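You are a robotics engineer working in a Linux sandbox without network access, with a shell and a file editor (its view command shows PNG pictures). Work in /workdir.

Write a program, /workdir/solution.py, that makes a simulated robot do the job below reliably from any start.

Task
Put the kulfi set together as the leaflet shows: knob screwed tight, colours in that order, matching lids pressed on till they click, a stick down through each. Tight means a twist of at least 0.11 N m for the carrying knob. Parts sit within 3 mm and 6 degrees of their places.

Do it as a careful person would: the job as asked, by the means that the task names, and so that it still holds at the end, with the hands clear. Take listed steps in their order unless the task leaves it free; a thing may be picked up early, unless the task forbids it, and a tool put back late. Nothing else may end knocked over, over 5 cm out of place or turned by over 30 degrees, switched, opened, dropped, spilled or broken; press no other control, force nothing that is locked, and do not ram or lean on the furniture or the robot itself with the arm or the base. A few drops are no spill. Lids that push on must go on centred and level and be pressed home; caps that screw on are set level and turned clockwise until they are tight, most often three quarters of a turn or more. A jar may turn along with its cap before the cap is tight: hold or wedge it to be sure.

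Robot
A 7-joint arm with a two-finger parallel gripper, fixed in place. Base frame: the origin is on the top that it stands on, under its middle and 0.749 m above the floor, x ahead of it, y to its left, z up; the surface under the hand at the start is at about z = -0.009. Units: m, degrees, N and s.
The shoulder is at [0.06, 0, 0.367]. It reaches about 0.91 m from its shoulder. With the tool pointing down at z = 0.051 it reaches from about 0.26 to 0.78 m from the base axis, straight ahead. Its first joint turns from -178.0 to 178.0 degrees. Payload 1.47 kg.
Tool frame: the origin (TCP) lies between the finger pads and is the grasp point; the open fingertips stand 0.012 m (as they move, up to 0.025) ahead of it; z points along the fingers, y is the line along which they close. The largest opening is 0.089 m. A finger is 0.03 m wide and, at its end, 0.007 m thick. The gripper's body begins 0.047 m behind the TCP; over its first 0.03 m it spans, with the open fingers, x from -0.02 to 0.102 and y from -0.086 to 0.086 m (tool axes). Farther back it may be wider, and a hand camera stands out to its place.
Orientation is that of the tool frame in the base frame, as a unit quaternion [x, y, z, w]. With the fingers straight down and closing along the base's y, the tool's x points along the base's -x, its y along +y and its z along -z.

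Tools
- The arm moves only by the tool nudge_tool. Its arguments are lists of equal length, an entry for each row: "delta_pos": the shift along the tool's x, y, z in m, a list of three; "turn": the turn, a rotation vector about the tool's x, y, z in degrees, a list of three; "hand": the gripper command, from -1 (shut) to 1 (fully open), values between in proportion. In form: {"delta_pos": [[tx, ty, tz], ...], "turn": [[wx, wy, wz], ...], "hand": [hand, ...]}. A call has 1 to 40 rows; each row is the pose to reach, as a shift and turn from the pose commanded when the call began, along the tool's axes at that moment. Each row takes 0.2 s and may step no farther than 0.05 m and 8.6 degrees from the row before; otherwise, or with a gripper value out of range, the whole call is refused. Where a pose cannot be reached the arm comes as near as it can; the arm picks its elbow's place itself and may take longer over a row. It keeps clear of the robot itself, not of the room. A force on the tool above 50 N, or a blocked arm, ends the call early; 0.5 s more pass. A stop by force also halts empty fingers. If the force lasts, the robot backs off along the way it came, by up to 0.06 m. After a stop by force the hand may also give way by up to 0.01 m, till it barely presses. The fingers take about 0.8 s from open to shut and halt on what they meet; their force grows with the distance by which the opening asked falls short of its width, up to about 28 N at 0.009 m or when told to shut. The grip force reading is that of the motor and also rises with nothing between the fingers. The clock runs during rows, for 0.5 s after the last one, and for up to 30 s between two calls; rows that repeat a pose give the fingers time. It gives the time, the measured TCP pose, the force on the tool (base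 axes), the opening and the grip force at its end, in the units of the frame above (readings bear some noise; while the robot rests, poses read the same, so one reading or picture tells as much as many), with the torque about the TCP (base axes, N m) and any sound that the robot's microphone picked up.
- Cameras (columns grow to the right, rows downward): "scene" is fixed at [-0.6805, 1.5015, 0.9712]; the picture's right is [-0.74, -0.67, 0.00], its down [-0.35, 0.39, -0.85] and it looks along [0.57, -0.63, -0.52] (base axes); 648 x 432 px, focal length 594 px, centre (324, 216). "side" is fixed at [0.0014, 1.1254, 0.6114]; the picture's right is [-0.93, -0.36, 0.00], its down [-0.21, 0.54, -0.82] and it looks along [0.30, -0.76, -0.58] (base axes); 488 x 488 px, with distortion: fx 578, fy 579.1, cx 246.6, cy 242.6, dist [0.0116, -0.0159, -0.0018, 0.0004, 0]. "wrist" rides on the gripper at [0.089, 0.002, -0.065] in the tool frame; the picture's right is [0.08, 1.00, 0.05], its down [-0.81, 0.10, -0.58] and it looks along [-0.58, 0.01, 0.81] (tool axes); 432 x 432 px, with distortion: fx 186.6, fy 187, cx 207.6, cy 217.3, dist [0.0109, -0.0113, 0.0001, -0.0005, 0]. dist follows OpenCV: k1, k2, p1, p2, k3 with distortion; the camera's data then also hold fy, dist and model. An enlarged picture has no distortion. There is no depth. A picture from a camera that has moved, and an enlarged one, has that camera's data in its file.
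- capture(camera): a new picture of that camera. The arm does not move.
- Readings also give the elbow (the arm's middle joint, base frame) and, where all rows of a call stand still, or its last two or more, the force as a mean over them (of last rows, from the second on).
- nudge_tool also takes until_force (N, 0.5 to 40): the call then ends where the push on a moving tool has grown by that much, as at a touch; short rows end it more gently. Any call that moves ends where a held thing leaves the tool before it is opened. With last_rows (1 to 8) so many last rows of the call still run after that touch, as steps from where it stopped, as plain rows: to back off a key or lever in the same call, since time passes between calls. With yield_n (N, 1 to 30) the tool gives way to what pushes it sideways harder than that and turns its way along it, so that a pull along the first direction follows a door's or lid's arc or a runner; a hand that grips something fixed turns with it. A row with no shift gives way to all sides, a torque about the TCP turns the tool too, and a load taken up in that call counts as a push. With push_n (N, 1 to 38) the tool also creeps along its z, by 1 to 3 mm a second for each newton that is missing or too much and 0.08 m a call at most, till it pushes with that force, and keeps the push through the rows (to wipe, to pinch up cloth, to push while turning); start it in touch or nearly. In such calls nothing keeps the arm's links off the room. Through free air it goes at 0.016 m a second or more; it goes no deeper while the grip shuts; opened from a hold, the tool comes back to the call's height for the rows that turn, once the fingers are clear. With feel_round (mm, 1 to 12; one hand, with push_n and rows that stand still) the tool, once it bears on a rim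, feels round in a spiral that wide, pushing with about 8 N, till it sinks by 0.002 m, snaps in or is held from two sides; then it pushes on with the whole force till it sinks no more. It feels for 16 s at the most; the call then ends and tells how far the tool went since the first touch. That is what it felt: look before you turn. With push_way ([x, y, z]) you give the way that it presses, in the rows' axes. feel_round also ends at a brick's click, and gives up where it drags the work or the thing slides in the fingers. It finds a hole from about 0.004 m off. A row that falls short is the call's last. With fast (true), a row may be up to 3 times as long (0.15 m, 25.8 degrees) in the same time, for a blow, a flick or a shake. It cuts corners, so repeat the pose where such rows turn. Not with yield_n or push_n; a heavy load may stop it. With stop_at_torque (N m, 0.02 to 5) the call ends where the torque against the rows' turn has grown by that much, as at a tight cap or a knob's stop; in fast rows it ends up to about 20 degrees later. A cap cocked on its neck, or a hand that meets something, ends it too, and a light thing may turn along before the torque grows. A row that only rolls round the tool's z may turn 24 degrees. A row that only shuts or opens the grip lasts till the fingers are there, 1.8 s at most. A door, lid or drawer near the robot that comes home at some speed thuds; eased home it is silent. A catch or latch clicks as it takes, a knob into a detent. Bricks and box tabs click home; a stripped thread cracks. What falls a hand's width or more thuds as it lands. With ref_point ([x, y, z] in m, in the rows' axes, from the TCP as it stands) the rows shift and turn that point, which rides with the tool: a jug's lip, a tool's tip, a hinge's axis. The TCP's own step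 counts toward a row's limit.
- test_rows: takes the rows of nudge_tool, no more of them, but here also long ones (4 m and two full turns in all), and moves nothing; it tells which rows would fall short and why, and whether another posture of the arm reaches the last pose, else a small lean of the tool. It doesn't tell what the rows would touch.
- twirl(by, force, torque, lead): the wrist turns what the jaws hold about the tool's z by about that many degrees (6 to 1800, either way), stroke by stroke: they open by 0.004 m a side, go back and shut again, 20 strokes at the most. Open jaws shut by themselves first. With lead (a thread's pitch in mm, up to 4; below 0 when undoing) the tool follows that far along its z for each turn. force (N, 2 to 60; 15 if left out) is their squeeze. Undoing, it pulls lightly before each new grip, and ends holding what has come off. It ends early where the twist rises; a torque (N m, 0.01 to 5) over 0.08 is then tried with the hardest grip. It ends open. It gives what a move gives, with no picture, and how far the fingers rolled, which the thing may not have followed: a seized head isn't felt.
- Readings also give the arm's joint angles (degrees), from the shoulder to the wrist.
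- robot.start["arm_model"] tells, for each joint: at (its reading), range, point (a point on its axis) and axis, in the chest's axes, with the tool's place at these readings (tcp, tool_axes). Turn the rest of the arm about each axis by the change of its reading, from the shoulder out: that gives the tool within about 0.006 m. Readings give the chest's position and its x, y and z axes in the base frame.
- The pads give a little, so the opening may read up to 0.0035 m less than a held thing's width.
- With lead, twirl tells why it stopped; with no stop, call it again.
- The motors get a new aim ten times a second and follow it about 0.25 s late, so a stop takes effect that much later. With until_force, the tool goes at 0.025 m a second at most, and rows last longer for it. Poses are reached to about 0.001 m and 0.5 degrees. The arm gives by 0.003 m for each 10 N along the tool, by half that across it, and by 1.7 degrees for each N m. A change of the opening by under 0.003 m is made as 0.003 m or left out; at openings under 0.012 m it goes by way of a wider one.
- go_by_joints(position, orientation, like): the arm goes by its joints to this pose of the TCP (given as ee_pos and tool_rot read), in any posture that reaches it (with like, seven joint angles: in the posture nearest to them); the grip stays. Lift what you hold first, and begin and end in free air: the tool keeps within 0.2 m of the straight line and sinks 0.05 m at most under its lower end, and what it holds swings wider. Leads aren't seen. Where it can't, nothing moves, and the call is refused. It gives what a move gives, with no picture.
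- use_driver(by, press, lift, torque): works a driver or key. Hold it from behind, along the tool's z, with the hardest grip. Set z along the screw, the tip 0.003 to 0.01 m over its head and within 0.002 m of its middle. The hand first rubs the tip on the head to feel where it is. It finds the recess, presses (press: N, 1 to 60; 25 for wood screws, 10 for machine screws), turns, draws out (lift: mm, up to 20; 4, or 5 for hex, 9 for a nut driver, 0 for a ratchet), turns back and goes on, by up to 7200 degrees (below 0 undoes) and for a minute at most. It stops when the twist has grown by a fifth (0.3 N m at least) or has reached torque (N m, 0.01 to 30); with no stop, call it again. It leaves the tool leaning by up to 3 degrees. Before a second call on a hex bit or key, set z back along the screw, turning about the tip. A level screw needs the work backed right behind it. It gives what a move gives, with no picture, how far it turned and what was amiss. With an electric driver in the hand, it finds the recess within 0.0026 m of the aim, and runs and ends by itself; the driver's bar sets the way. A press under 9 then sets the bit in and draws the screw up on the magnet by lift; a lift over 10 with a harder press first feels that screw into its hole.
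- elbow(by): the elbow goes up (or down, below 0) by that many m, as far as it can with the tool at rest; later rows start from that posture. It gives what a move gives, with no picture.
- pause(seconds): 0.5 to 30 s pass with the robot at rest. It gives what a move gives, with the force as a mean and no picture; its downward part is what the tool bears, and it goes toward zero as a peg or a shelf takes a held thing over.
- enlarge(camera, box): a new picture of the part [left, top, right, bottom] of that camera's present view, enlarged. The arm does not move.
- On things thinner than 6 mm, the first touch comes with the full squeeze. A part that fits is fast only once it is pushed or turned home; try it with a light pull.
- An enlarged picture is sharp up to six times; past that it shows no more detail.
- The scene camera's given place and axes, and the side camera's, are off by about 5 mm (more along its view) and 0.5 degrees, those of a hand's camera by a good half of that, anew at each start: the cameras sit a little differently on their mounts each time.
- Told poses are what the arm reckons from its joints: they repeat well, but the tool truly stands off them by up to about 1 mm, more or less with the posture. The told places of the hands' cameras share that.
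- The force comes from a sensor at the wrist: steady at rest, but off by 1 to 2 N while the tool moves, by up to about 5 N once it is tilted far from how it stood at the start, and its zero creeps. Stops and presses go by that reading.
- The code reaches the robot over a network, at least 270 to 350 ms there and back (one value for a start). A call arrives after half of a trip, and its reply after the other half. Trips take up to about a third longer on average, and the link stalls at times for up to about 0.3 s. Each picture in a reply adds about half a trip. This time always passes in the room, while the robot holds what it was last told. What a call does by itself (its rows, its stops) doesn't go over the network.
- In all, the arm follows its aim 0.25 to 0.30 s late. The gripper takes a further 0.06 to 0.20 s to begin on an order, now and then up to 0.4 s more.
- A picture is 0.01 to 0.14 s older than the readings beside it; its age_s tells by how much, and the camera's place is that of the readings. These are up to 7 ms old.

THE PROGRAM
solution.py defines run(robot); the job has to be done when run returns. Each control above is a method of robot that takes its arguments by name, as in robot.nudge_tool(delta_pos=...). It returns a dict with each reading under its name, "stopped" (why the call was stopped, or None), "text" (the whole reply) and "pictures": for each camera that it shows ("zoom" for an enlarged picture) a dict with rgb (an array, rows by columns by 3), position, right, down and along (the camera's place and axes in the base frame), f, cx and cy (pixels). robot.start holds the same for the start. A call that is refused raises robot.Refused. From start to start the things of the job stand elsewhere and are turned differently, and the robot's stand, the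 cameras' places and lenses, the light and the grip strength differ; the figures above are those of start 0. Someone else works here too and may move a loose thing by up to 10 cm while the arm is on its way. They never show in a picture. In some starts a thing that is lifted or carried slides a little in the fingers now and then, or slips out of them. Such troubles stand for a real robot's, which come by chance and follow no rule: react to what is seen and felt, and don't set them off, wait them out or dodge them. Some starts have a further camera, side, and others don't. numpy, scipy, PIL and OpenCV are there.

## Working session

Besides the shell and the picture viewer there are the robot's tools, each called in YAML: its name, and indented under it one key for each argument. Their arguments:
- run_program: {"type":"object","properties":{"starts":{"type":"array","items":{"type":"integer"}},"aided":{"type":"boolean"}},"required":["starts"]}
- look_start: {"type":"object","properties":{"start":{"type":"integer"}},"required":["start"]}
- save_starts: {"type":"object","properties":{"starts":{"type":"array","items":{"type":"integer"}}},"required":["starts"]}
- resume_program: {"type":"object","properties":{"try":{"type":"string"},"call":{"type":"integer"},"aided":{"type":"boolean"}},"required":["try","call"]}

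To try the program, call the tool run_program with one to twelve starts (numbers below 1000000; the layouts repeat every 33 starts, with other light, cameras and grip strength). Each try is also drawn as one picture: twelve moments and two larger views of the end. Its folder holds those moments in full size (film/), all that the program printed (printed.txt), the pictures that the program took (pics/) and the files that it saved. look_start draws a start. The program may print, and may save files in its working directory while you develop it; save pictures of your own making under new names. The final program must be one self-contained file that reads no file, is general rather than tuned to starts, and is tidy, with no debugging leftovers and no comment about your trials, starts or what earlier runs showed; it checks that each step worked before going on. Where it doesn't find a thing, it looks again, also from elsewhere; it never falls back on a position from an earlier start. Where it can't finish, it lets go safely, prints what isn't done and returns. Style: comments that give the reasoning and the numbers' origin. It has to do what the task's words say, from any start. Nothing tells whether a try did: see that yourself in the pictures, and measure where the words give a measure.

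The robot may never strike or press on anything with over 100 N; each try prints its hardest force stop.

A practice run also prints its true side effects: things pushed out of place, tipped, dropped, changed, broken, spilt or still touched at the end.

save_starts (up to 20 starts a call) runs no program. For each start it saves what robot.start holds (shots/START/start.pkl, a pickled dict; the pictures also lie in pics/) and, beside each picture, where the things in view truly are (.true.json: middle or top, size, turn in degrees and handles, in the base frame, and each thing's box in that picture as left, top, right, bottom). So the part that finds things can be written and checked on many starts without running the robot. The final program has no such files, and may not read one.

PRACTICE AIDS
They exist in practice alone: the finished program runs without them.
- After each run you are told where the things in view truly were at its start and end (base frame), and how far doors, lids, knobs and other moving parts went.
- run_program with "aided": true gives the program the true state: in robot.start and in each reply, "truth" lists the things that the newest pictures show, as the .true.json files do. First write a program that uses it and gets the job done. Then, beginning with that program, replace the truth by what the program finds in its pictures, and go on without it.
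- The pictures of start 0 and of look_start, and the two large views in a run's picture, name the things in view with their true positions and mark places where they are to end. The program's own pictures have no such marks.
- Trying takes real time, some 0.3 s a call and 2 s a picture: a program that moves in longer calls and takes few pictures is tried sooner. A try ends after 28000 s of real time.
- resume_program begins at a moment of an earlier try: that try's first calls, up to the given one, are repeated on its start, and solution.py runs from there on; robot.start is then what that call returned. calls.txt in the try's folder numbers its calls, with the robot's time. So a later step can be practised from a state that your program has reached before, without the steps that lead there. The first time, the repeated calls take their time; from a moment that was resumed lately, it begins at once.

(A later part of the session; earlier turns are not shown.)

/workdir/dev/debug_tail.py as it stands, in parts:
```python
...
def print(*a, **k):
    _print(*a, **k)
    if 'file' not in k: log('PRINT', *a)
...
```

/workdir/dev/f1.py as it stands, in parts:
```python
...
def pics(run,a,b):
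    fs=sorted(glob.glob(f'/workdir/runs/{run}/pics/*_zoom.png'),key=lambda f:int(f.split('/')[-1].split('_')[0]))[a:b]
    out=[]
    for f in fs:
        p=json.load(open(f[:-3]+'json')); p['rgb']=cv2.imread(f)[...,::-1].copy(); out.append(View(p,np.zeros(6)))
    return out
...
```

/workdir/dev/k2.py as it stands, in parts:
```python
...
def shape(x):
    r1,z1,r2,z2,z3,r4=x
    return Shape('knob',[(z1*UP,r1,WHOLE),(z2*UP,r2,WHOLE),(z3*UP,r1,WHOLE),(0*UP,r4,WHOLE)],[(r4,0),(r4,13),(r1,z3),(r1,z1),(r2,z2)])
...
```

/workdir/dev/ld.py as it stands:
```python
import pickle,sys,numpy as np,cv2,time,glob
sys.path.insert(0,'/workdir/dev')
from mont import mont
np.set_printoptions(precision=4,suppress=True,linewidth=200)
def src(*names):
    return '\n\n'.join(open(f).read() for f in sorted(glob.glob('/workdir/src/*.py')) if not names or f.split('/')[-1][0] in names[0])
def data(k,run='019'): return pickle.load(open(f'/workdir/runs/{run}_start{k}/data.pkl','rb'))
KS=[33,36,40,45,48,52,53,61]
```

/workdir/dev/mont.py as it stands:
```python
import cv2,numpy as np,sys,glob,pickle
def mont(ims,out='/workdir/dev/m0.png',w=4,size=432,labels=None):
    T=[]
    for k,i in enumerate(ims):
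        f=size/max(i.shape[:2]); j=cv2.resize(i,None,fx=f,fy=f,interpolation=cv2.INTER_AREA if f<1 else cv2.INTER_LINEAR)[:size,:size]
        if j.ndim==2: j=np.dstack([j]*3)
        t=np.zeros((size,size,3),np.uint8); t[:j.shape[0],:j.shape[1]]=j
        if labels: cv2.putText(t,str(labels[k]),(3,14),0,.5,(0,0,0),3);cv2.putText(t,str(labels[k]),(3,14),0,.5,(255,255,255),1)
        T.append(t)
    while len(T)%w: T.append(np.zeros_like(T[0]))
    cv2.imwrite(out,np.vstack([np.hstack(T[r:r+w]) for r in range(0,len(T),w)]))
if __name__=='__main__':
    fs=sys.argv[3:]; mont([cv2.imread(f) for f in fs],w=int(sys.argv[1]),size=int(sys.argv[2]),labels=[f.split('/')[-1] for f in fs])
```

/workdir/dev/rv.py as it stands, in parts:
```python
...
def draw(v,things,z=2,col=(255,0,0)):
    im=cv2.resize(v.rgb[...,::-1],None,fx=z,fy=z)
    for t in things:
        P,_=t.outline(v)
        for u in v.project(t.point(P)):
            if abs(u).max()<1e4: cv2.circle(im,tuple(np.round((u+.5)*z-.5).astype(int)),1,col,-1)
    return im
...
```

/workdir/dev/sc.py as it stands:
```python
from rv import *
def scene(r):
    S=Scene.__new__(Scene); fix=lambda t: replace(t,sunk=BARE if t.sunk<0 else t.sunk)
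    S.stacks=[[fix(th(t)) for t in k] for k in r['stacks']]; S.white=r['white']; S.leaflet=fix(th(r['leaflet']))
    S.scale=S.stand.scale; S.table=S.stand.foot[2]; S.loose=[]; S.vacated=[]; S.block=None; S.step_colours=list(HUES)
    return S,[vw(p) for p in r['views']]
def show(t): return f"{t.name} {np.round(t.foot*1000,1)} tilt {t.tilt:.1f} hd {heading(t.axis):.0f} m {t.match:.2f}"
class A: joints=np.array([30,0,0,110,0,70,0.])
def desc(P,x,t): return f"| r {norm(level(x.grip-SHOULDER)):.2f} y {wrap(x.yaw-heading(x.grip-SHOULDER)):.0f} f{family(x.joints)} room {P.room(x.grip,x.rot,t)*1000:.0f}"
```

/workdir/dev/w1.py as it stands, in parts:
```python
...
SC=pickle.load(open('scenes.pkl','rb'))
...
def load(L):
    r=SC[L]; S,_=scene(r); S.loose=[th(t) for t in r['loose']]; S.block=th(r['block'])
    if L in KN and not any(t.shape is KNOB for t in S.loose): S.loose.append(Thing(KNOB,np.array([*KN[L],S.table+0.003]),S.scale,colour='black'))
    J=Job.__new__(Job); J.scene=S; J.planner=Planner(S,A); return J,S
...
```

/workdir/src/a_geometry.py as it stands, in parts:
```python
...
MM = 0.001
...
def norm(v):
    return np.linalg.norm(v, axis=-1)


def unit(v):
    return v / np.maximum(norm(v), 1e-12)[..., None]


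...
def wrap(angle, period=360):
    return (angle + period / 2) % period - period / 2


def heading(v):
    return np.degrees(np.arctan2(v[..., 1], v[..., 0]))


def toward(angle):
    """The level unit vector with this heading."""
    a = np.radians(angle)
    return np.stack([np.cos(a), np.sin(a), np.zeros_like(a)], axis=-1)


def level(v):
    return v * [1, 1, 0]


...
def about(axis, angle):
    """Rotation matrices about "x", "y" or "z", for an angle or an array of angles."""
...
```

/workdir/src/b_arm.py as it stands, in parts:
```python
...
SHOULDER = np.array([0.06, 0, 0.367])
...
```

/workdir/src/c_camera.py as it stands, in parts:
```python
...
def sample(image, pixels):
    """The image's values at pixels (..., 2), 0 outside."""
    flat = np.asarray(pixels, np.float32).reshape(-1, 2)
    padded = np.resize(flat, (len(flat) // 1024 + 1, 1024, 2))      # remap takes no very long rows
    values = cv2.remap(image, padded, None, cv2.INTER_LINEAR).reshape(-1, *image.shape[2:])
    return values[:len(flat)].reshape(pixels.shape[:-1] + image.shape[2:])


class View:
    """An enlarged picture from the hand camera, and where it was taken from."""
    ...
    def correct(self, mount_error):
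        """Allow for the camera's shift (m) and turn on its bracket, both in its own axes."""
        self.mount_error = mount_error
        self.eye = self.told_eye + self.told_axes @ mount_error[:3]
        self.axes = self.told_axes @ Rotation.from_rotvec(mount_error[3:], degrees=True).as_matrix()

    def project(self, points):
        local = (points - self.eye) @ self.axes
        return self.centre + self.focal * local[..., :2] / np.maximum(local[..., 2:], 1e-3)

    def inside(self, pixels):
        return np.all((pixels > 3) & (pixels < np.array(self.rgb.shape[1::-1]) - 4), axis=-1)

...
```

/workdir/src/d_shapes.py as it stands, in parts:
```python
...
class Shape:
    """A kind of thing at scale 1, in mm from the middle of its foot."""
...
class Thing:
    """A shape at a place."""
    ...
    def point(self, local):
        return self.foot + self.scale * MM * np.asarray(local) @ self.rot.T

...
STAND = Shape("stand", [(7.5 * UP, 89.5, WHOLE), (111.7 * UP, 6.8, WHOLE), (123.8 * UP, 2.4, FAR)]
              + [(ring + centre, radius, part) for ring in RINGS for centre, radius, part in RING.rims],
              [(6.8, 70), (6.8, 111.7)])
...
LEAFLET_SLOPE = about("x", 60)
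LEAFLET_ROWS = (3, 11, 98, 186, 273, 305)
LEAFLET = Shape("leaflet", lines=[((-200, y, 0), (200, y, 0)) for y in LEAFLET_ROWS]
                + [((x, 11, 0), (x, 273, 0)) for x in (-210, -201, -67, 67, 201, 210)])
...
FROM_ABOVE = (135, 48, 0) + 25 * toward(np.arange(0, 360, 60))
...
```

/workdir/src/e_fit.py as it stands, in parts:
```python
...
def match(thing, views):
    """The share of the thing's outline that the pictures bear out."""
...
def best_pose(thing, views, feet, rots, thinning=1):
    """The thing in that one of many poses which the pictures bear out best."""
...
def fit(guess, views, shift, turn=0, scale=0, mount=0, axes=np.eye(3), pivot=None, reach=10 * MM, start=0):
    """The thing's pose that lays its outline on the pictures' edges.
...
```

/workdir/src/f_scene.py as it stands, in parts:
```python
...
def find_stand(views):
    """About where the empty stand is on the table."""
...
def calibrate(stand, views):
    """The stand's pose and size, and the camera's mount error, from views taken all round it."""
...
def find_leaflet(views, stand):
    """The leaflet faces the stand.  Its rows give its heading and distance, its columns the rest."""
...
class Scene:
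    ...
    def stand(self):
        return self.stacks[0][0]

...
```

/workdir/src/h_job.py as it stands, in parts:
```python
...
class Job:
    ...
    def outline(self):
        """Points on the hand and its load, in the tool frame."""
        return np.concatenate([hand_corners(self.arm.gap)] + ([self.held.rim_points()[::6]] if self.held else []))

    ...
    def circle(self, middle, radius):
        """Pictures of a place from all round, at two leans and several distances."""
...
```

```bash
cd /workdir; cat src/h_job.py
```

```text
# ------------------------------------------------------------------------------------------ job

SWEEP_STEP = 23
SWEEP = np.arange(-130, 101, SWEEP_STEP)    # bearings from the shoulder that take in the whole table
TIGHT = 0.2             # N m: the task's 0.11, and as much again for the sensor's error
ATTEMPTS = 10           # at each step


class Job:
    """The leaflet's steps, one after the other."""

    def __init__(self, robot):
        self.arm = Arm(robot)
        self.camera = Camera(robot, self.arm)
        self.scene = self.planner = None
        self.route = None       # the way that the hand last came down, while it is down
        self.held = None        # the part in the fingers, in the tool frame
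        self.origin = None      # the route by which it can be put back
        self.free_force = self.arm.force    # the force's reading with nothing in touch

    # ---- getting about

    def room(self, points):
        """How far points are within the space that is free for travelling."""
        if self.scene is None:      # the leaflet and the wall begin beyond this radius
            around = 0.47 - norm(level(points - SHOULDER))
        else:
            around = self.scene.room(points) - 0.03
        return np.min([around, robot_room(points) - 0.01, points[..., 2] - (CRUISE - 0.02)], axis=0)

    def outline(self):
        """Points on the hand and its load, in the tool frame."""
        return np.concatenate([hand_corners(self.arm.gap)] + ([self.held.rim_points()[::6]] if self.held else []))

    def travel(self, joints):
        self.rise()
        self.arm.travel(joints, self.outline(), self.room)

    def approach(self, route):
        """Travel to a route's gate and come down to hover."""
        with self.planner.trying(route):
            self.travel(route.joints)
            if not self.arm.reaches([route.hover, route.grip - 0.008 * UP], route.rot):
                raise Setback("the way down is out of reach")
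            self.route = route
            self.arm.move(route.hover, step=0.02, still=2)

    def hover(self):
        """Go back up to the height from which the hand looks."""
        arm, way = self.arm, self.route.hover - self.route.grip
        if arm.aim[2] < self.route.hover[2] - MM:
            arm.move(arm.aim + way * (self.route.hover[2] - arm.aim[2]) / way[2], step=0.012, still=2)

    def rise(self):
        """Go back up to cruising height by the way that the hand came."""
        if self.route and norm(self.arm.pos - self.route.gate) > 0.015:
            self.hover()
            self.arm.move(self.route.gate, self.route.rot, step=0.025)
        self.route = None

    # ---- looking

    def go_to_look(self, pos, rot):
        """Go to the first of these poses that suits the arm; tells whether that worked."""
        self.rise()
        cost, joints = easiest(pos, rot)
        points = placed(self.outline(), pos, rot)
        tight = (self.room(points) if self.scene else points[..., 2] - (CRUISE - 0.02)).min(axis=-1) < 0
        cost += effort(self.arm.joints, joints) + 3 * abs(WRIST_SIDE) + (np.arange(len(pos)) + UNFIT * tight)[:, None]
        try:
            if cost.min() < UNFIT:
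                self.travel(joints[np.unravel_index(cost.argmin(), cost.shape)])
                self.arm.rest()
        except Slipped:
            raise
        except Setback:
            return False
        return cost.min() < UNFIT

    def sweep(self, bearings, radii=(0.37,)):
        """Pictures of the table from high up, a near and a far one from each of these places."""
        views = []
        if heading(self.arm.pos - SHOULDER) > np.mean(bearings):
            bearings = bearings[::-1]
        for bearing, radius in itertools.product(bearings, radii):
            # Held sideways, the camera sees from the robot's foot out to the arm's reach.
            rot = about("z", bearing) @ about("y", -10) @ tool_axes(90, 18)
            eyes = level(SHOULDER) + radius * toward(bearing) + np.outer([0.53, 0.49], UP)
            if self.go_to_look(eyes - rot @ self.camera.place, rot):
                for outward in (-9, 31):
                    views.append(self.camera.zoom(eyes[0] - about("z", bearing) @ about("y", -outward) @ UP, 0.45))
        if not views:
            raise Setback("the arm gets to no place from which to look")
        return views

    def circle(self, middle, radius):
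        """Pictures of a place from all round, at two leans and several distances."""
        views = []
        for yaw, lean, distance in ((-130, 18, 0.36), (-75, 0, 0.26), (0, 0, 0.3), (75, 0, 0.26), (130, 18, 0.36)):
            rot = tool_axes(heading(middle - SHOULDER) + yaw, lean)
            places = [self.camera.standpoint(middle, rot, distance + more) for more in (0, 0.05, 0.1, 0.15)]
            if self.go_to_look(np.array(places), rot):
                views.append(self.camera.zoom(middle, radius))
        return views

    def study(self):
        """Find the stand, calibrate the camera on it, read the leaflet and find the parts."""
        self.arm.move(level(self.arm.pos) + 0.42 * UP)      # well above the leaflet
        for offset in (0, 8, -8, 4):
            try:
                views = self.sweep(SWEEP + offset)
                stand = find_stand(views)
                stand, mount_error = calibrate(stand, self.circle(stand.point(45 * UP), 0.11))
                for view in views:
                    view.correct(mount_error)
                self.scene = Scene(stand, views)
            except Setback as setback:
                trouble = setback
            else:
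                self.camera.mount_error = mount_error
                self.planner = Planner(self.scene, self.arm)
                self.scene.take_stock(views)
                return
        raise trouble

    def look_round(self, shape, attempt):
        """Find the stand and the loose parts again, and any of this shape that have fallen.  Each
        attempt looks from other places."""
        scene = self.scene
        bearings = SWEEP + wrap(9 * attempt, SWEEP_STEP)
        bearings = bearings[abs(bearings - heading(scene.stand.foot - SHOULDER)) < 110]
        views = self.sweep(bearings) if attempt < 3 else self.sweep(bearings, (0.33, 0.55))
        scene.follow_stand(views, 0.12)
        close = self.circle(scene.stand.point(45 * UP), 0.11)
        if close:
            scene.follow_stand(close, 0.01)
        scene.take_stock(views + close)
        missing = scene.missing(shape, self.held)
        strays = scene.strays(shape, views + close, missing) if missing else []
        # It takes close views from the side to tell which way up a part lies, and at what slope.
        for _ in range(3):
            best = plainest(part for part in strays if missing[part.colour])
            close = best and self.circle(best.middle, 0.09)
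            if close:
                part = plainest(fit_widely(part, close, 4, shift=2 * MM, turn=3, pivot=part.middle, reach=4 * MM)
                                for part in filter(best.same, strays))
                if part.match > SEEN - 0.05:
                    scene.admit([scene.coloured(part, close)], missing)
            strays = [part for part in strays if best and not best.same(part)]

    def close_up(self, thing, margin):
        """A picture of as much of a thing as stands out of what holds it."""
        points = thing.rim_points()
        points = points[thing.local(points)[:, 2] > thing.sunk]
        return self.camera.zoom(points.mean(axis=0), norm(points - points.mean(axis=0)).max() + margin)

    def measure(self, thing):
        """A thing as a close picture shows it, with its plainest rim in the right place."""
        seen = fit_widely(thing, [self.close_up(thing, 0.02)], 4, shift=(1.5 * MM, 1.5 * MM, MM), turn=1,
                          pivot=thing.head, reach=4 * MM)
        if seen.match < GLIMPSED or norm(level(seen.head - thing.head)) > 5 * MM:
            raise Unseen(f"the {thing.name} is not where it should be")
        return seen

    def recheck(self, part):
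        """A loose part as it shows from the hovering hand, which also notices new neighbours."""
        scene = self.scene
        if part.sunk == HOLE_DEPTH:
            scene.find_sticks([self.camera.zoom(scene.block.point(80 * UP), 0.1)], scene.block.foot, 0.15)
            seen = next(filter(part.same, scene.loose), None)
        else:
            view = self.camera.zoom(part.middle, 0.085)
            scene.forget(part)
            if part.tilt:       # its pose is known better than one picture tells it
                seen = fit(part, [view], (MM, MM, 0), (0, 0, 1), pivot=part.middle, reach=3 * MM)
            else:
                seen = fit_widely(part, [view], 4, shift=3 * MM, reach=6 * MM)
                if seen.match < SEEN:       # it may stand askew on a tray's rim
                    seen = fit_widely(part, [view], 6, shift=3 * MM, turn=6, pivot=part.middle, reach=6 * MM)
            if seen.match > (GLIMPSED if part.tilt else SEEN):
                scene.loose.append(seen)
                for shape in (MOULD, LID):
                    scene.admit(scene.standing(shape, [view], part.foot, 0.13), Counter(list(HUES)))
        if seen not in scene.loose or norm(level(seen.middle - part.middle)) > 8 * MM:
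            raise Unseen(f"the {part.name} is no longer where it was")
        return seen

    def measure_held(self):
        """See how the part sits in the fingers; tells whether that is about as it was gripped."""
        part = self.carried()
        if part.shape is STICK and not self.route.has_view:     # they hide a stick that they hold crosswise
            return True
        seen = (fit_held_stick if part.shape is STICK else fit_held)(part, self.close_up(part, 0.012), self.arm.rot)
        if seen.match > GLIMPSED:
            self.hold(seen)
        return seen.match > GLIMPSED

    # ---- handling

    def hold(self, part):
        self.held = replace(part, sunk=BARE).moved(-self.arm.pos, self.arm.rot.T, self.arm.pos)

    def carried(self):
        """The held part in the base frame."""
        return self.held.moved(self.arm.pos, self.arm.rot)

    def pose_for(self, goal):
        """The TCP and tool axes that bring the held part to `goal`."""
        part = self.carried()
        turn = swing(part.axis, goal.axis)
        return goal.foot + turn @ (self.arm.pos - part.foot), turn @ self.arm.rot

    def straddle(self, part):
        """Come down round a part from hovering, with a last look before the fingers get to it."""
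        arm, route = self.arm, self.route
        pos, rot = grip_pose(part, route.yaw, route.lean)
        if self.planner.room(pos, rot, part) < -MM:
            raise Setback(f"something now stands beside the {part.name}")
        arm.move(pos + 0.04 * unit(route.hover - route.grip), rot, step=0.02, still=2)
        if not part.lying:      # a lying part may show edge on from here
            self.measure(part)
        # Beside a lying stick the fingertips feel for the table.  Beside other parts they may come down
        # on something low, such as a tray's rim, as long as they get past the waist.
        flat = part.lying and part.shape is STICK
        if arm.feel(pos - flat * 3 * MM * UP, force=5, step=0.001 if part.lying else 0.005):
            tips = self.outline() @ arm.rot[2] + arm.pos[2]
            if tips.min() > max(part.waist[2] - 3 * MM, part.bottom + 3 * MM):
                raise Setback(f"the fingers met something on the way to the {part.name}")
            if flat:
                return part.moved(arm.pos - pos)
            arm.move(arm.aim + MM * UP)
        return part

    def close(self, part):
        arm = self.arm
        arm.set_gap(max(part.width - MM * HANDLING[part.shape].squeeze, 0))
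        if not max(part.width - 4.2 * MM, 1.5 * MM) < arm.opening < part.width + 3 * MM:    # the pads give a little
            arm.set_gap(part.width + FINGER_ROOM)
            raise Setback(f"the fingers missed the {part.name}")
        arm.held_width = arm.opening
        self.hold(part)

    def let_go(self):
        part, self.held = self.held, None
        self.arm.set_gap(part.width + FINGER_ROOM)

    def choose(self, seat):
        """The route to a part that suits this seat, and the poses to which it can be taken so."""
        def rank(part):
            # What has fallen on the stand is in the way.  Taking the nearest part frees the way to
            # the rest, and lying parts need the most room.
            return not self.scene.over_stand(part), part.lying, norm(part.foot - SHOULDER)

        def options():
            parts = sorted((part for part in self.scene.loose if part.name == seat.name), key=rank)
            yield from ((part, [seat]) for part in parts if part.shape is seat.shape)
            for part in parts:      # one that lies on its head or hemmed in has to be laid down anew
                for tilt in (*HANDLING[part.shape].righted, HANDLING[part.shape].fallen):
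                    yield part, self.scene.free_poses(part, tilt)

        trouble = f"no {seat.name} is in sight"
        for part, goals in options():
            poses = [part]
            if part.lying and part.shape is STICK:      # its ends are alike
                poses.append(part.moved(0, part.rot @ about("x", 180) @ part.rot.T, part.middle))
            try:
                return self.planner.route(poses, LEANS if seat in goals and not part.lying else FALLEN_LEANS, goals=goals), goals
            except Setback as setback:
                trouble = setback
        raise Unseen(trouble)

    def fetch(self, seat):
        """Pick up a part that suits this seat."""
        self.rise()
        route, goals = self.choose(seat)
        self.arm.set_gap(route.part.width + FINGER_ROOM)
        self.approach(route)
        with self.planner.trying(route):
            part = self.straddle(self.recheck(route.part))
            self.close(part)
        self.scene.forget(part)
        self.origin = replace(route, part=part)
        if seat not in goals:
            self.origin = self.planner.route(goals, [route.lean], setting=True)
            self.put_back()
            raise Unseen(f"the {part.name} could only be laid down anew")
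        if part.shape is not STICK and not part.tilt:
            self.scene.vacated.append(part.foot)

    def put_back(self):
        """Set the held part down on the table."""
        route = self.origin
        self.approach(route)
        self.measure_held()
        pos, rot = self.pose_for(route.part)
        self.arm.move(pos + route.hover - route.grip, rot)
        self.arm.feel(pos - 0.008 * UP)
        self.let_go()
        self.scene.loose.append(route.part)

    def lower(self, seat, offset):
        """Set the held part down on its seat, upright; tells whether it went in all the way."""
        arm, entry = self.arm, seat.scale * MM * HANDLING[seat.shape].entry
        home, rot = self.pose_for(seat.moved(offset))
        arm.move(home + (entry + 0.015) * UP, rot, step=0.015)
        # Friction leaves the arm a little off its aim, and alike all the way down.
        arm.move(home + (entry + 0.005) * UP, step=0.004)
        home = home + level(arm.aim - arm.pos)
        met = entry > 0.02 and (arm.feel(home + (entry - 0.014) * UP) or arm.feel(home + 0.008 * UP, force=5, step=0.005))
        met = met or arm.feel(home - 0.008 * UP)
        # A knob on its stud's chamfer, or a mould on its socket's rim, stops over 3 mm high.  A stick
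        # that is through its lid finds the rest of the way.
        high = seat.foot[2] + (entry - 0.02 if seat.shape is STICK else 2.5 * MM)
        if self.carried().foot[2] > high and seat.shape is not STICK:
            self.measure_held()     # it may just have slid down in the fingers
        if met and self.carried().foot[2] < high:
            return True
        if seat.shape is KNOB:      # if it holds against a light pull, its thread has caught after all
            arm.move(arm.aim + 3 * MM * UP, step=MM, still=2)
            if arm.force[2] < self.free_force[2] - 3:
                arm.move(arm.aim - 3 * MM * UP, step=MM)
                return True
        arm.move(level(arm.aim) + (home[2] + entry + 0.008) * UP, step=0.01)
        return False

    def set_down(self, stack):
        """Carry the held part to the top of a stack and seat it there."""
        arm, shape = self.arm, self.held.shape
        handling = HANDLING[shape]
        lean = np.degrees(np.arctan2(self.held.axis[0], -self.held.axis[2]))
        self.approach(self.planner.route([seat_on(stack, shape)], [lean], setting=True))
        # Where a part stops high, it is looked at again, and then tried round about the aim.
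        around = toward(np.array([180, 0, 120, 300, 240, 60]) + self.route.yaw)
        for offsets in ([0 * UP], [0 * UP, *around], [0 * UP, *(1.9 * around @ about("z", 30))]):
            self.hover()
            seat = seat_on(stack[:-1] + [self.measure(stack[-1])] if self.route.has_view else stack, shape)
            arm.feel(*self.pose_for(seat.moved(MM * (seat.scale * handling.entry + 20) * UP)), force=5, step=0.005)
            arm.rest()
            in_sight = self.measure_held()
            self.free_force = arm.force
            for offset in offsets:
                if self.lower(seat, 1.2 * MM * handling.play * offset):
                    return seat
            if not in_sight and shape is not STICK:
                raise Unseen(f"the {shape.name} sits askew in the fingers")
        self.planner.failed.append(self.route)
        raise Unseen(f"the {shape.name} does not go into its seat")

    def press(self):
        """Press the held lid down till it snaps.  Push fits take up to 35 N."""
        arm = self.arm
        for _ in range(25):
            push = arm.force - self.free_force
            if "snap" in arm.heard or push[2] > 41:
                break
            # The arm yields sideways as it presses; following that force keeps the stand in place.
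            arm.move(arm.aim - 1.5 * MM * UP + 0.15 * MM * level(push), still=2)
        arm.move(arm.aim + 0.3 * MM * push[2] * UP)
        if "snap" not in arm.heard:
            raise Setback("the lid did not snap")

    def turn_knob(self, slack):
        """Turn the held knob by half a turn at most; tells whether it got tight.  `slack` is the torque's
        reading with nothing in touch."""
        arm = self.arm
        # Stops come late, so the turn is slow, lest the thread be strained.
        if arm.roll(180, step=4.6, advance=0.5 * MM, stop_at_torque=0.08):
            for _ in range(8):
                arm.roll(2, still=2)
                if arm.moment[2] - slack > TIGHT:
                    return True
        return False

    def free_rings(self):
        """Where the robot's plate overhangs a ring, carry the stand out from under it by the held knob.
        The table is free toward the leaflet, and 0.04 m leave the stand within its place."""
        arm, scene = self.arm, self.scene
        shifts = np.outer(np.linspace(0, 0.04, 21), unit(level(scene.leaflet.rot[:, 1])))
        room = robot_room(scene.stand.point(RINGS) + shifts[:, None]).min(axis=1)
        shift = shifts[np.minimum(room, 0.036).argmax()]        # a lid's radius and 10 mm
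        if shift.any():
            for way in (6 * MM * UP, shift, -6 * MM * UP):
                arm.move(arm.aim + way, step=0.002, still=2)
            scene.move_stand(scene.stand.moved(shift))

    def screw(self, stack):
        """Turn the knob down by half turns till it is tight."""
        arm, knob = self.arm, stack[-1]
        self.rise()
        arm.set_gap(knob.width + FINGER_ROOM)
        self.approach(self.planner.route([knob], [0], roll=-90))
        with self.planner.trying(self.route):
            self.straddle(knob.moved(level(self.measure(knob).head - knob.head)))
        start = arm.aim_rot
        for _ in range(24):     # the thread has five to eight turns of 1 mm
            slack = arm.moment[2]
            self.close(stack[-1])
            try:
                if self.turn_knob(slack):
                    return self.free_rings()
            finally:
                self.let_go()
            stack[-1] = stack[-1].moved(-0.5 * MM * UP)
            arm.roll(-angle_between(start[:, 0], arm.aim_rot[:, 0]))
        raise Setback("the knob does not get tight")

    def inspect(self, stack):
        """See that the part last fitted on a stack sits there, now that the hand has let go."""
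        if not (self.route and self.route.has_view):
            self.approach(self.planner.route(stack[-1:], LEANS, setting=True))
        self.hover()
        try:
            self.measure(stack[-1])
        except Unseen:
            if stack[-1].shape in (MOULD, STICK):       # knob and lids are known to be fast
                stack.pop()
            raise

    def fit_part(self, stack, shape):
        """Fetch a part, fit it on the stack, and see that it sits there."""
        if stack[-1].shape is not shape:
            if not self.held:
                self.fetch(seat_on(stack, shape))
            self.arm.heard = ""
            seat = self.set_down(stack)
            if shape is LID:
                self.press()
            self.let_go()
            stack.append(seat)
        if shape is KNOB:
            self.screw(stack)
        self.inspect(stack)

    def persist(self, stack, shape):
        """Carry out one step.  After a setback the part is gripped anew.  If something was not where
        it should be, or setbacks go on, everything is looked at again."""
        lost = False
        for attempt in range(ATTEMPTS):
            try:
                if self.held and self.origin.part.sunk != HOLE_DEPTH:       # the block's holes are too tight for that
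                    self.put_back()
                if lost:
                    self.look_round(shape, attempt)
                    lost = False
                return self.fit_part(stack, shape)
            except Setback as setback:
                trouble, lost = setback, lost or isinstance(setback, Unseen) or attempt % 3 == 2
                if isinstance(setback, Slipped):
                    self.held = None
        raise trouble

    def steps(self):
        """The leaflet's steps as (stack, shape of the part that goes on it)."""
        centre, *rings = self.scene.stacks
        rings.sort(key=lambda stack: norm(stack[0].foot - SHOULDER))
        by_step = sorted(rings, key=lambda stack: self.scene.step_colours.index(stack[0].colour))
        return ([(centre, KNOB)] + [(ring, MOULD) for ring in by_step]
                + [(ring, LID) for ring in rings[::-1]] + [(ring, STICK) for ring in rings])

    def withdraw(self):
        """Leave the hand empty and clear of everything."""
        with contextlib.suppress(Setback):
            if self.held:
                self.put_back()
        with contextlib.suppress(Setback):
            self.rise()


def run(robot):
    job, steps = Job(robot), []
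    try:
        job.study()
        steps = job.steps()
        while steps:
            job.persist(*steps[0])
            steps.pop(0)
    except (Setback, robot.Refused) as trouble:
        left = Counter(shape.name for _, shape in steps)
        print(f"Stopped: {trouble}.  Not fitted:", ", ".join(f"{count} x {name}" for name, count in left.items()) or "all")
    job.withdraw()
```

```bash
cd /workdir; cat dev/mk.sh dev/w0.py; echo ------; cat dev/w1.py | head -60; echo -----; cat dev/rv.py | head -60; cat runs/047_start1054/pics/006_zoom.json; nproc
```

```text
#!/bin/bash
cd /workdir
python3 - "$@" <<'P'
import glob,sys
s='\n\n'.join(open(f).read() for f in sorted(glob.glob('src/*.py')))
for f in sys.argv[1:]: s+=open(f'dev/{f}_tail.py').read()
compile(s,'solution.py','exec'); open('solution.py','w').write(s); print(len(s.splitlines()),'lines')
P
"""cache one scene per layout (parts as found) for planning checks"""
from sc import *
import re,os
from multiprocessing import Pool
runs={}
for d in sorted(glob.glob('/workdir/runs/0[23]*/rec.pkl'),reverse=True):
    n=os.path.basename(os.path.dirname(d))
    if n[:3]>='029': runs.setdefault(int(n.split('start')[1])%33,[]).append(n)
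def tt(t): return dict(vars(t),shape=t.shape.name)
def one(L):
    best=None
    for n in runs[L]:
        try:
            R=rec(n); S,V=scene(R[0]); S.take_stock(V)
        except Exception as e: print(n,e); continue
        out=dict(run=n,stacks=R[0]['stacks'],white=R[0]['white'],leaflet=R[0]['leaflet'],views=[],loose=[tt(t) for t in S.loose],block=tt(S.block))
        if best is None or len(out['loose'])>len(best['loose']): best=out
        if len(S.loose)==19: break
    print(L,best['run'],len(best['loose']),flush=True)
    return L,best
if __name__=='__main__':
    print(sorted(runs))
    with Pool(2) as p: pickle.dump(dict(p.map(one,sorted(runs),1)),open('scenes.pkl','wb'))
------
from sc import *
SC=pickle.load(open('scenes.pkl','rb'))
KN={19:(0.149,-0.0977)}
def load(L):
    r=SC[L]; S,_=scene(r); S.loose=[th(t) for t in r['loose']]; S.block=th(r['block'])
    if L in KN and not any(t.shape is KNOB for t in S.loose): S.loose.append(Thing(KNOB,np.array([*KN[L],S.table+0.003]),S.scale,colour='black'))
    J=Job.__new__(Job); J.scene=S; J.planner=Planner(S,A); return J,S
if __name__=='__main__':
    J,S=load(19); k=[t for t in S.loose if t.shape is KNOB][0]; print(show(k),S.table,S.scale)
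    P=J.planner
    for dx in (-3,-1.5,0,1.5,3):
        kk=k.moved(np.array([dx,0,0])*MM)
        R=Routes(P,kk,LEANS,False)
        g,h,_=R.places; gap=kk.width+FINGER_ROOM
        st=easiest(R.places,R.rot)[0].max(0).min(-1)
        pts=np.concatenate([S.obstacles(kk),ROBOT_EDGES])
        edge=np.min([hand_room(g+s*(h-g),R.rot,gap,pts) for s in (0,.4,1)],0)
        corn=np.min([robot_room(placed(hand_corners(gap),g+s*(h-g),R.rot)).min(-1) for s in (0,.4,1)],0)
        print('dx',dx,'best',R.cost.min())
        for i,j in np.argwhere((st<UNFIT)&(edge>-0.002)):
            c=placed(hand_corners(gap),g[i,j],R.rot[i,j]); w=robot_room(c).argmin()
            print('   yaw',R.yaws[i],'lean',R.leans[j],'strain %.1f edge %.1f corner %.1f cost %.1f'%(st[i,j],edge[i,j]*1000,corn[i,j]*1000,R.cost[i,j].min()),(c[w]*1000).round())
-----
"""rv.py run ids... : overlays of recorded fits"""
from ld import *
exec(src())
SH={s.name:s for s in list(globals().values()) if isinstance(s,Shape)}
SH.update({s.name+'~':s for s in UPTURNED.values()})
def th(d): return Thing(**dict(d,shape=SH[d['shape']]))
def vw(p): return View(p,p['mount'])
def rec(run): return pickle.load(open(glob.glob(f'/workdir/runs/{run}/rec.pkl')[0],'rb'))
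def draw(v,things,z=2,col=(255,0,0)):
    im=cv2.resize(v.rgb[...,::-1],None,fx=z,fy=z)
    for t in things:
        P,_=t.outline(v)
        for u in v.project(t.point(P)):
            if abs(u).max()<1e4: cv2.circle(im,tuple(np.round((u+.5)*z-.5).astype(int)),1,col,-1)
    return im
if __name__=='__main__':
    R=rec(sys.argv[1]); ims=[]
    for k in sys.argv[2:]:
        r=R[int(k)]; ims.append(draw(vw(r['view']),[th(r['seen'])]))
    mont(ims,w=min(len(ims),3),size=600)
{"position": [-0.0041, 0.3646, 0.5295], "right": [-0.1769, 0.9596, 0.2187], "down": [0.9706, 0.1333, 0.2004], "along": [0.1632, 0.2478, -0.955], "f": 387.8, "cx": 414.2, "cy": 318.6, "age_s": 0.031}2
```

```bash
cd /workdir/dev; cat ld.py | head -40; cat > x1.py <<'E'
from rv import *
import json,os
def pics(run):
    out=[]
    for f in sorted(glob.glob(f'/workdir/runs/{run}/pics/*_zoom.png'),key=lambda f:int(os.path.basename(f).split('_')[0])):
        out.append(f)
    return out
def view(f,m=np.zeros(6)):
    d=json.load(open(f[:-4]+'.json')); d['rgb']=cv2.imread(f)[...,::-1].copy(); v=View(d,m); v.file=os.path.basename(f); return v
def groups(run,first=False):
    """(sweep, circle) groups at the start of a run"""
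    fs=pics(run); P=[np.array(json.load(open(f[:-4]+'.json'))['position']) for f in fs]
    i=0
    while i<len(fs):
        sw=[]; 
        while i+1<len(fs) and norm(P[i]-P[i+1])<1e-3 and P[i][2]>0.47: sw+=fs[i:i+2]; i+=2
        ci=[]
        while i<len(fs) and len(ci)<5 and not(i+1<len(fs) and norm(P[i]-P[i+1])<1e-3 and P[i][2]>0.47): ci.append(fs[i]); i+=1
        yield sw,ci
        if first: return
def study(sw,ci):
    V=[view(f) for f in sw]; st=find_stand(V); st,m=calibrate(st,[view(f) for f in ci])
    for v in V: v.correct(m)
    return st,V
if __name__=='__main__':
    out=[]
    for sw,ci in groups(sys.argv[1]):
        st,V=study(sw,ci); out.append((st.foot,st.scale,st.rot,V[0].mount_error,sw))
        print(len(sw),st.foot,st.scale,st.match,V[0].mount_error.round(4))
        views = sorted(V, key=lambda view: norm(view.eye - st.foot))[:12]
        away = heading(st.foot - SHOULDER) + np.arange(-110, 110, 1.5)
        rows = Thing(Shape("rows", lines=[((-100, y, 0), (100, y, 0)) for y in LEAFLET_ROWS]), st.foot)
        rows = best_pose(rows, views, st.foot + np.arange(0.06, 0.32, 0.003)[:, None, None] * toward(away), about("z", away - 90) @ LEAFLET_SLOPE, thinning=6)
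        print(' rows',rows.foot,heading(rows.rot[:,0]),norm(rows.foot-st.foot),match(rows,views))
        L = best_pose(replace(rows, shape=LEAFLET), views, rows.foot + np.arange(-0.2, 0.2, 0.002)[:, None] * rows.rot[:, 0], rows.rot)
        print(' cols',L.foot,match(L,views))
        F=fit(L, views, 3 * MM, 1, reach=4 * MM); print(' fit',F.foot,heading(F.rot[:,0]),F.match)
    vs=sorted(views,key=lambda v:-v.inside(v.project(F.point(F.outline(v)[0]))).mean())[:2]
    mont([draw(v,[F]) for v in vs],w=2,size=800)
E
python3 x1.py 047_start1054
```

```text
import pickle,sys,numpy as np,cv2,time,glob
sys.path.insert(0,'/workdir/dev')
from mont import mont
np.set_printoptions(precision=4,suppress=True,linewidth=200)
def src(*names):
    return '\n\n'.join(open(f).read() for f in sorted(glob.glob('/workdir/src/*.py')) if not names or f.split('/')[-1][0] in names[0])
def data(k,run='019'): return pickle.load(open(f'/workdir/runs/{run}_start{k}/data.pkl','rb'))
KS=[33,36,40,45,48,52,53,61]
22 [ 0.296  -0.0016 -0.0033] 0.9903728510803252 0.7195768947649677 [ 0.0007  0.0003  0.0015 -0.2508 -0.1127 -0.4469]
 rows [ 0.2446 -0.152  -0.0033] 161.11955299266145 0.1590000000000001 0.429281366305126
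 cols [ 0.1954 -0.1352 -0.0033] 0.2738489079669779
 fit [ 0.1944 -0.1346 -0.006 ] 161.48876995639466 0.27632995467013266
22 [ 0.296  -0.0016 -0.0034] 0.9899377355663703 0.7127390875334036 [ 0.0003  0.0001  0.0016 -0.2514  0.0088 -0.695 ]
 rows [ 0.2485 -0.1533 -0.0034] 162.60989095099916 0.1590000000000001 0.4514125193065857
 cols [ 0.197  -0.1372 -0.0034] 0.28517785708214993
 fit [ 0.1955 -0.1384 -0.0018] 162.95030889841317 0.2758543926971403
22 [ 0.2961 -0.0016 -0.0026] 0.9908095969943347 0.7115377616416415 [ 0.0006  0.0004  0.0007 -0.2553 -0.0775 -0.5317]
 rows [ 0.2486 -0.1533 -0.0026] 162.61470549921734 0.15900000000000006 0.4147807512358287
 cols [ 0.1913 -0.1354 -0.0026] 0.24262647537579157
 fit [ 0.1912 -0.1351 -0.0051] 162.59888019191413 0.242701475630468
22 [ 0.2961 -0.0016 -0.002 ] 0.9901579098648252 0.6959003061522268 [ 0.0008  0.0011  0.0005 -0.1569 -0.1403 -0.4943]
 rows [ 0.2467 -0.1591 -0.002 ] 162.60453083270255 0.16500000000000012 0.4174829519457687
 cols [ 0.1914 -0.1417 -0.002 ] 0.2862850107730418
 fit [ 0.1918 -0.141  -0.0037] 162.7150710800537 0.3035810183821272
```

View /workdir/dev/m0.png

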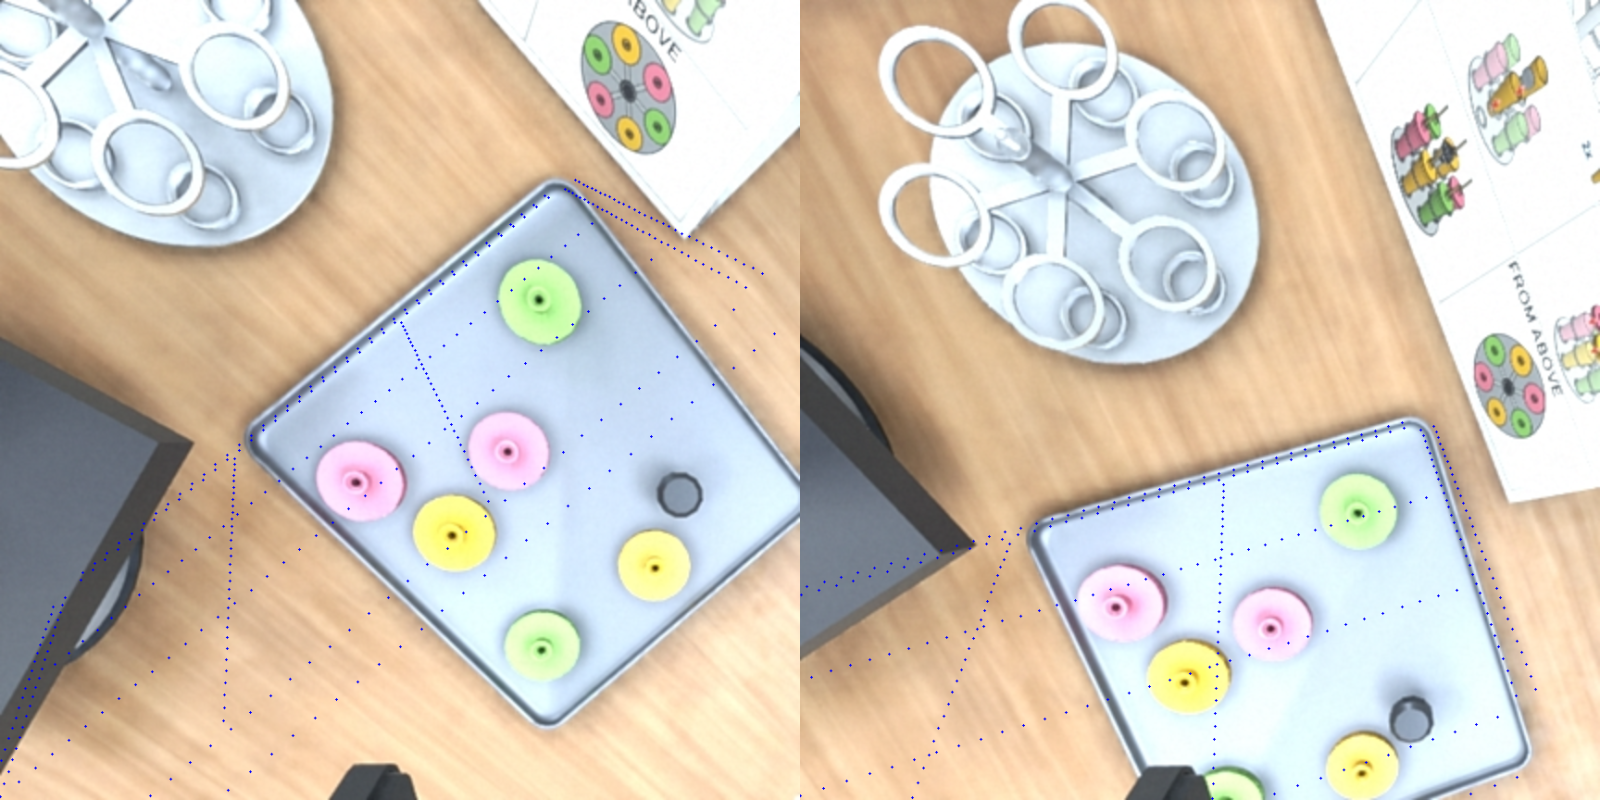

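```bash
cd /workdir/dev; ls ../shots | wc -l; cat > x2.py <<'E'
import cv2,glob,numpy as np,os
rows=[]
for f in glob.glob('/workdir/shots/*/pics/*wrist.png')+glob.glob('/workdir/runs/04[2567]*/pics/000_wrist.png')+glob.glob('/workdir/runs/039*/pics/000_wrist.png'):
    n=int(f.split('/')[-3].split('start')[-1]); im=cv2.imread(f).astype(np.float32)
    h=im.shape[0]; top=im[:int(h*.6)]
    g=cv2.cvtColor(im,cv2.COLOR_BGR2GRAY)
    rows.append((n,n%33,top.mean(),(top.min(-1)>250).mean(),im[int(h*.95):,int(h*.4):int(h*.6)].mean()))
rows=np.array(sorted(set(rows)))
np.set_printoptions(precision=3,suppress=True,linewidth=200)
print(len(rows))
print(rows[rows[:,1]==31])
print(rows[np.argsort(-rows[:,2])[:15]])
print(rows[np.argsort(-rows[:,4])[:10]])
E
python3 x2.py; python3 - <<'E'
import sys; sys.path.insert(0,'/workdir/dev')
from w1 import *
for L in sorted(SC):
    J,S=load(L); l=S.leaflet; d=l.foot-S.stand.foot; x=l.rot[:,0]; a=unit(level(l.rot[:,1]))
    print(L,'dist %.3f lateral %.3f away-rel %.0f match %.2f'%(d@a,d@x,wrap(heading(a)-heading(S.stand.foot-SHOULDER)),l.match),S.white.round())
E
```

```text
40
96
[[  31.      31.     156.564    0.     171.875]
 [1021.      31.     135.854    0.     134.8  ]
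 [1054.      31.     199.633    0.056  249.95 ]]
[[1054.      31.     199.633    0.056  249.95 ]
 [  26.      26.     183.116    0.001  205.877]
 [1041.      18.     169.322    0.029  184.743]
 [   1.       1.     162.73     0.     167.027]
 [1036.      13.     162.48     0.     189.984]
 [  21.      21.     162.16     0.023  204.782]
 [   7.       7.     160.563    0.     216.672]
 [   8.       8.     158.257    0.     206.584]
 [1047.      24.     158.233    0.     183.772]
 [1035.      12.     157.904    0.001  177.999]
 [  29.      29.     157.401    0.001  197.328]
 [  39.       6.     157.081    0.     161.269]
 [  31.      31.     156.564    0.     171.875]
 [1024.       1.     156.069    0.     168.631]
 [1022.      32.     155.868    0.     156.813]]
[[1054.      31.     199.633    0.056  249.95 ]
 [1014.      24.     148.786    0.002  233.033]
 [1008.      18.     133.042    0.     225.467]
 [1002.      12.     155.108    0.004  221.729]
 [1031.       8.     153.73     0.     218.665]
 [  33.       0.     147.787    0.02   217.258]
 [   7.       7.     160.563    0.     216.672]
 [1042.      19.     151.762    0.     215.205]
 [  27.      27.     150.087    0.009  207.579]
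 [1030.       7.     116.381    0.     207.007]]
0 dist 0.165 lateral 0.021 away-rel -56 match 0.76 [228. 230. 204.]
1 dist 0.167 lateral 0.059 away-rel -20 match 0.84 [233. 226. 235.]
2 dist 0.141 lateral -0.025 away-rel -25 match 0.83 [191. 185. 191.]
3 dist 0.151 lateral 0.072 away-rel -38 match 0.82 [219. 218. 232.]
4 dist 0.163 lateral -0.037 away-rel -44 match 0.72 [170. 181. 170.]
5 dist 0.204 lateral 0.055 away-rel -52 match 0.81 [184. 192. 194.]
6 dist 0.196 lateral 0.137 away-rel -38 match 0.80 [231. 230. 225.]
7 dist 0.175 lateral -0.001 away-rel -23 match 0.74 [215. 228. 225.]
8 dist 0.143 lateral -0.035 away-rel -34 match 0.77 [177. 194. 196.]
9 dist 0.161 lateral -0.021 away-rel -25 match 0.83 [210. 242. 219.]
10 dist 0.190 lateral -0.019 away-rel -33 match 0.75 [181. 191. 178.]
11 dist 0.154 lateral 0.013 away-rel -51 match 0.82 [227. 212. 213.]
12 dist 0.160 lateral 0.030 away-rel -45 match 0.79 [202. 195. 192.]
13 dist 0.129 lateral -0.006 away-rel -9 match 0.82 [214. 212. 194.]
14 dist 0.147 lateral 0.030 away-rel -14 match 0.77 [198. 204. 206.]
15 dist 0.193 lateral -0.004 away-rel -25 match 0.80 [231. 222. 216.]
16 dist 0.172 lateral 0.003 away-rel -34 match 0.76 [180. 186. 186.]
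17 dist 0.139 lateral -0.020 away-rel -34 match 0.79 [227. 234. 209.]
18 dist 0.207 lateral -0.057 away-rel -55 match 0.72 [209. 212. 213.]
19 dist 0.162 lateral -0.010 away-rel -37 match 0.75 [214. 227. 243.]
20 dist 0.183 lateral 0.040 away-rel -18 match 0.82 [203. 192. 197.]
21 dist 0.172 lateral -0.004 away-rel -35 match 0.80 [217. 213. 203.]
22 dist 0.142 lateral -0.059 away-rel -24 match 0.81 [197. 199. 199.]
23 dist 0.154 lateral 0.030 away-rel -19 match 0.76 [223. 224. 236.]
24 dist 0.193 lateral -0.036 away-rel -20 match 0.82 [229. 221. 204.]
25 dist 0.179 lateral -0.005 away-rel -16 match 0.80 [225. 224. 218.]
26 dist 0.153 lateral 0.003 away-rel -43 match 0.81 [206. 212. 214.]
27 dist 0.165 lateral -0.019 away-rel -39 match 0.83 [223. 224. 211.]
28 dist 0.140 lateral -0.001 away-rel -44 match 0.72 [175. 179. 172.]
29 dist 0.203 lateral 0.038 away-rel -48 match 0.73 [198. 208. 193.]
30 dist 0.199 lateral -0.036 away-rel -18 match 0.78 [229. 222. 232.]
31 dist 0.167 lateral 0.045 away-rel -12 match 0.72 [210. 212. 195.]
32 dist 0.117 lateral -0.005 away-rel -36 match 0.77 [207. 197. 210.]
```

```bash
cd /workdir/dev; cat > x3.py <<'E'
"""cache stand + mount for the first sweep of runs"""
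from x1 import *
from multiprocessing import Pool
def one(d):
    n=os.path.basename(d)
    try:
        sw,ci=next(groups(n)); st,V=study(sw,ci)
    except Exception as e:
        print(n,e); return n,None
    try: L=find_leaflet(V,st); L=(L.foot,L.rot,L.match)
    except Setback: L=None
    return n,dict(stand=(st.foot,st.scale,st.rot),mount=V[0].mount_error,sw=sw,ci=ci,leaflet=L)
if __name__=='__main__':
    with Pool(2) as p: pickle.dump(dict(p.map(one,sorted(glob.glob('/workdir/runs/04[567]_*')),1)),open('sweeps.pkl','wb'))
E
time OMP_NUM_THREADS=1 OPENBLAS_NUM_THREADS=1 python3 x3.py; cat > x4.py <<'E'
from x1 import *
SW=pickle.load(open('sweeps.pkl','rb'))
def loadsw(n,gain=1):
    r=SW[n]; V=[]
    for f in r['sw']:
        d=json.load(open(f[:-4]+'.json')); d['rgb']=np.clip(cv2.imread(f)[...,::-1]*float(gain),0,255).astype(np.uint8); V.append(View(d,r['mount']))
    return Thing(STAND,*r['stand']),V
if __name__=='__main__':
    ims=[]
    for n in list(SW)[:12:3]:
        st,V=loadsw(n); f,R,_=SW[n]['leaflet']; L=Thing(LEAFLET,f,1,R)
        x,y=np.meshgrid(np.arange(85,185,.25),np.arange(98,-2,-.25)); P=L.point(np.dstack([x,y,0*x]))
        vs=sorted(V,key=lambda v:-v.inside(v.project(P[::20,::20])).mean()*(unit(v.eye-P[200,200])@L.axis))[:3]
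        im=np.mean([sample(v.rgb,v.project(P)) for v in vs],0).astype(np.uint8)[...,::-1].copy()
        for c,r in [((135,48,0),38)]+[(d,10) for d in FROM_ABOVE]:
            for p in c+r*toward(np.arange(0,360,20)): cv2.circle(im,(int((p[0]-85)*4),int((98-p[1])*4)),1,(255,0,0),-1)
        ims.append(im)
    mont(ims,w=4,size=400)
E
python3 x4.py
```

```text
046_start1037 the stand could not be viewed from all round
real	2m29.192s
user	4m42.538s
sys	0m7.142s
```

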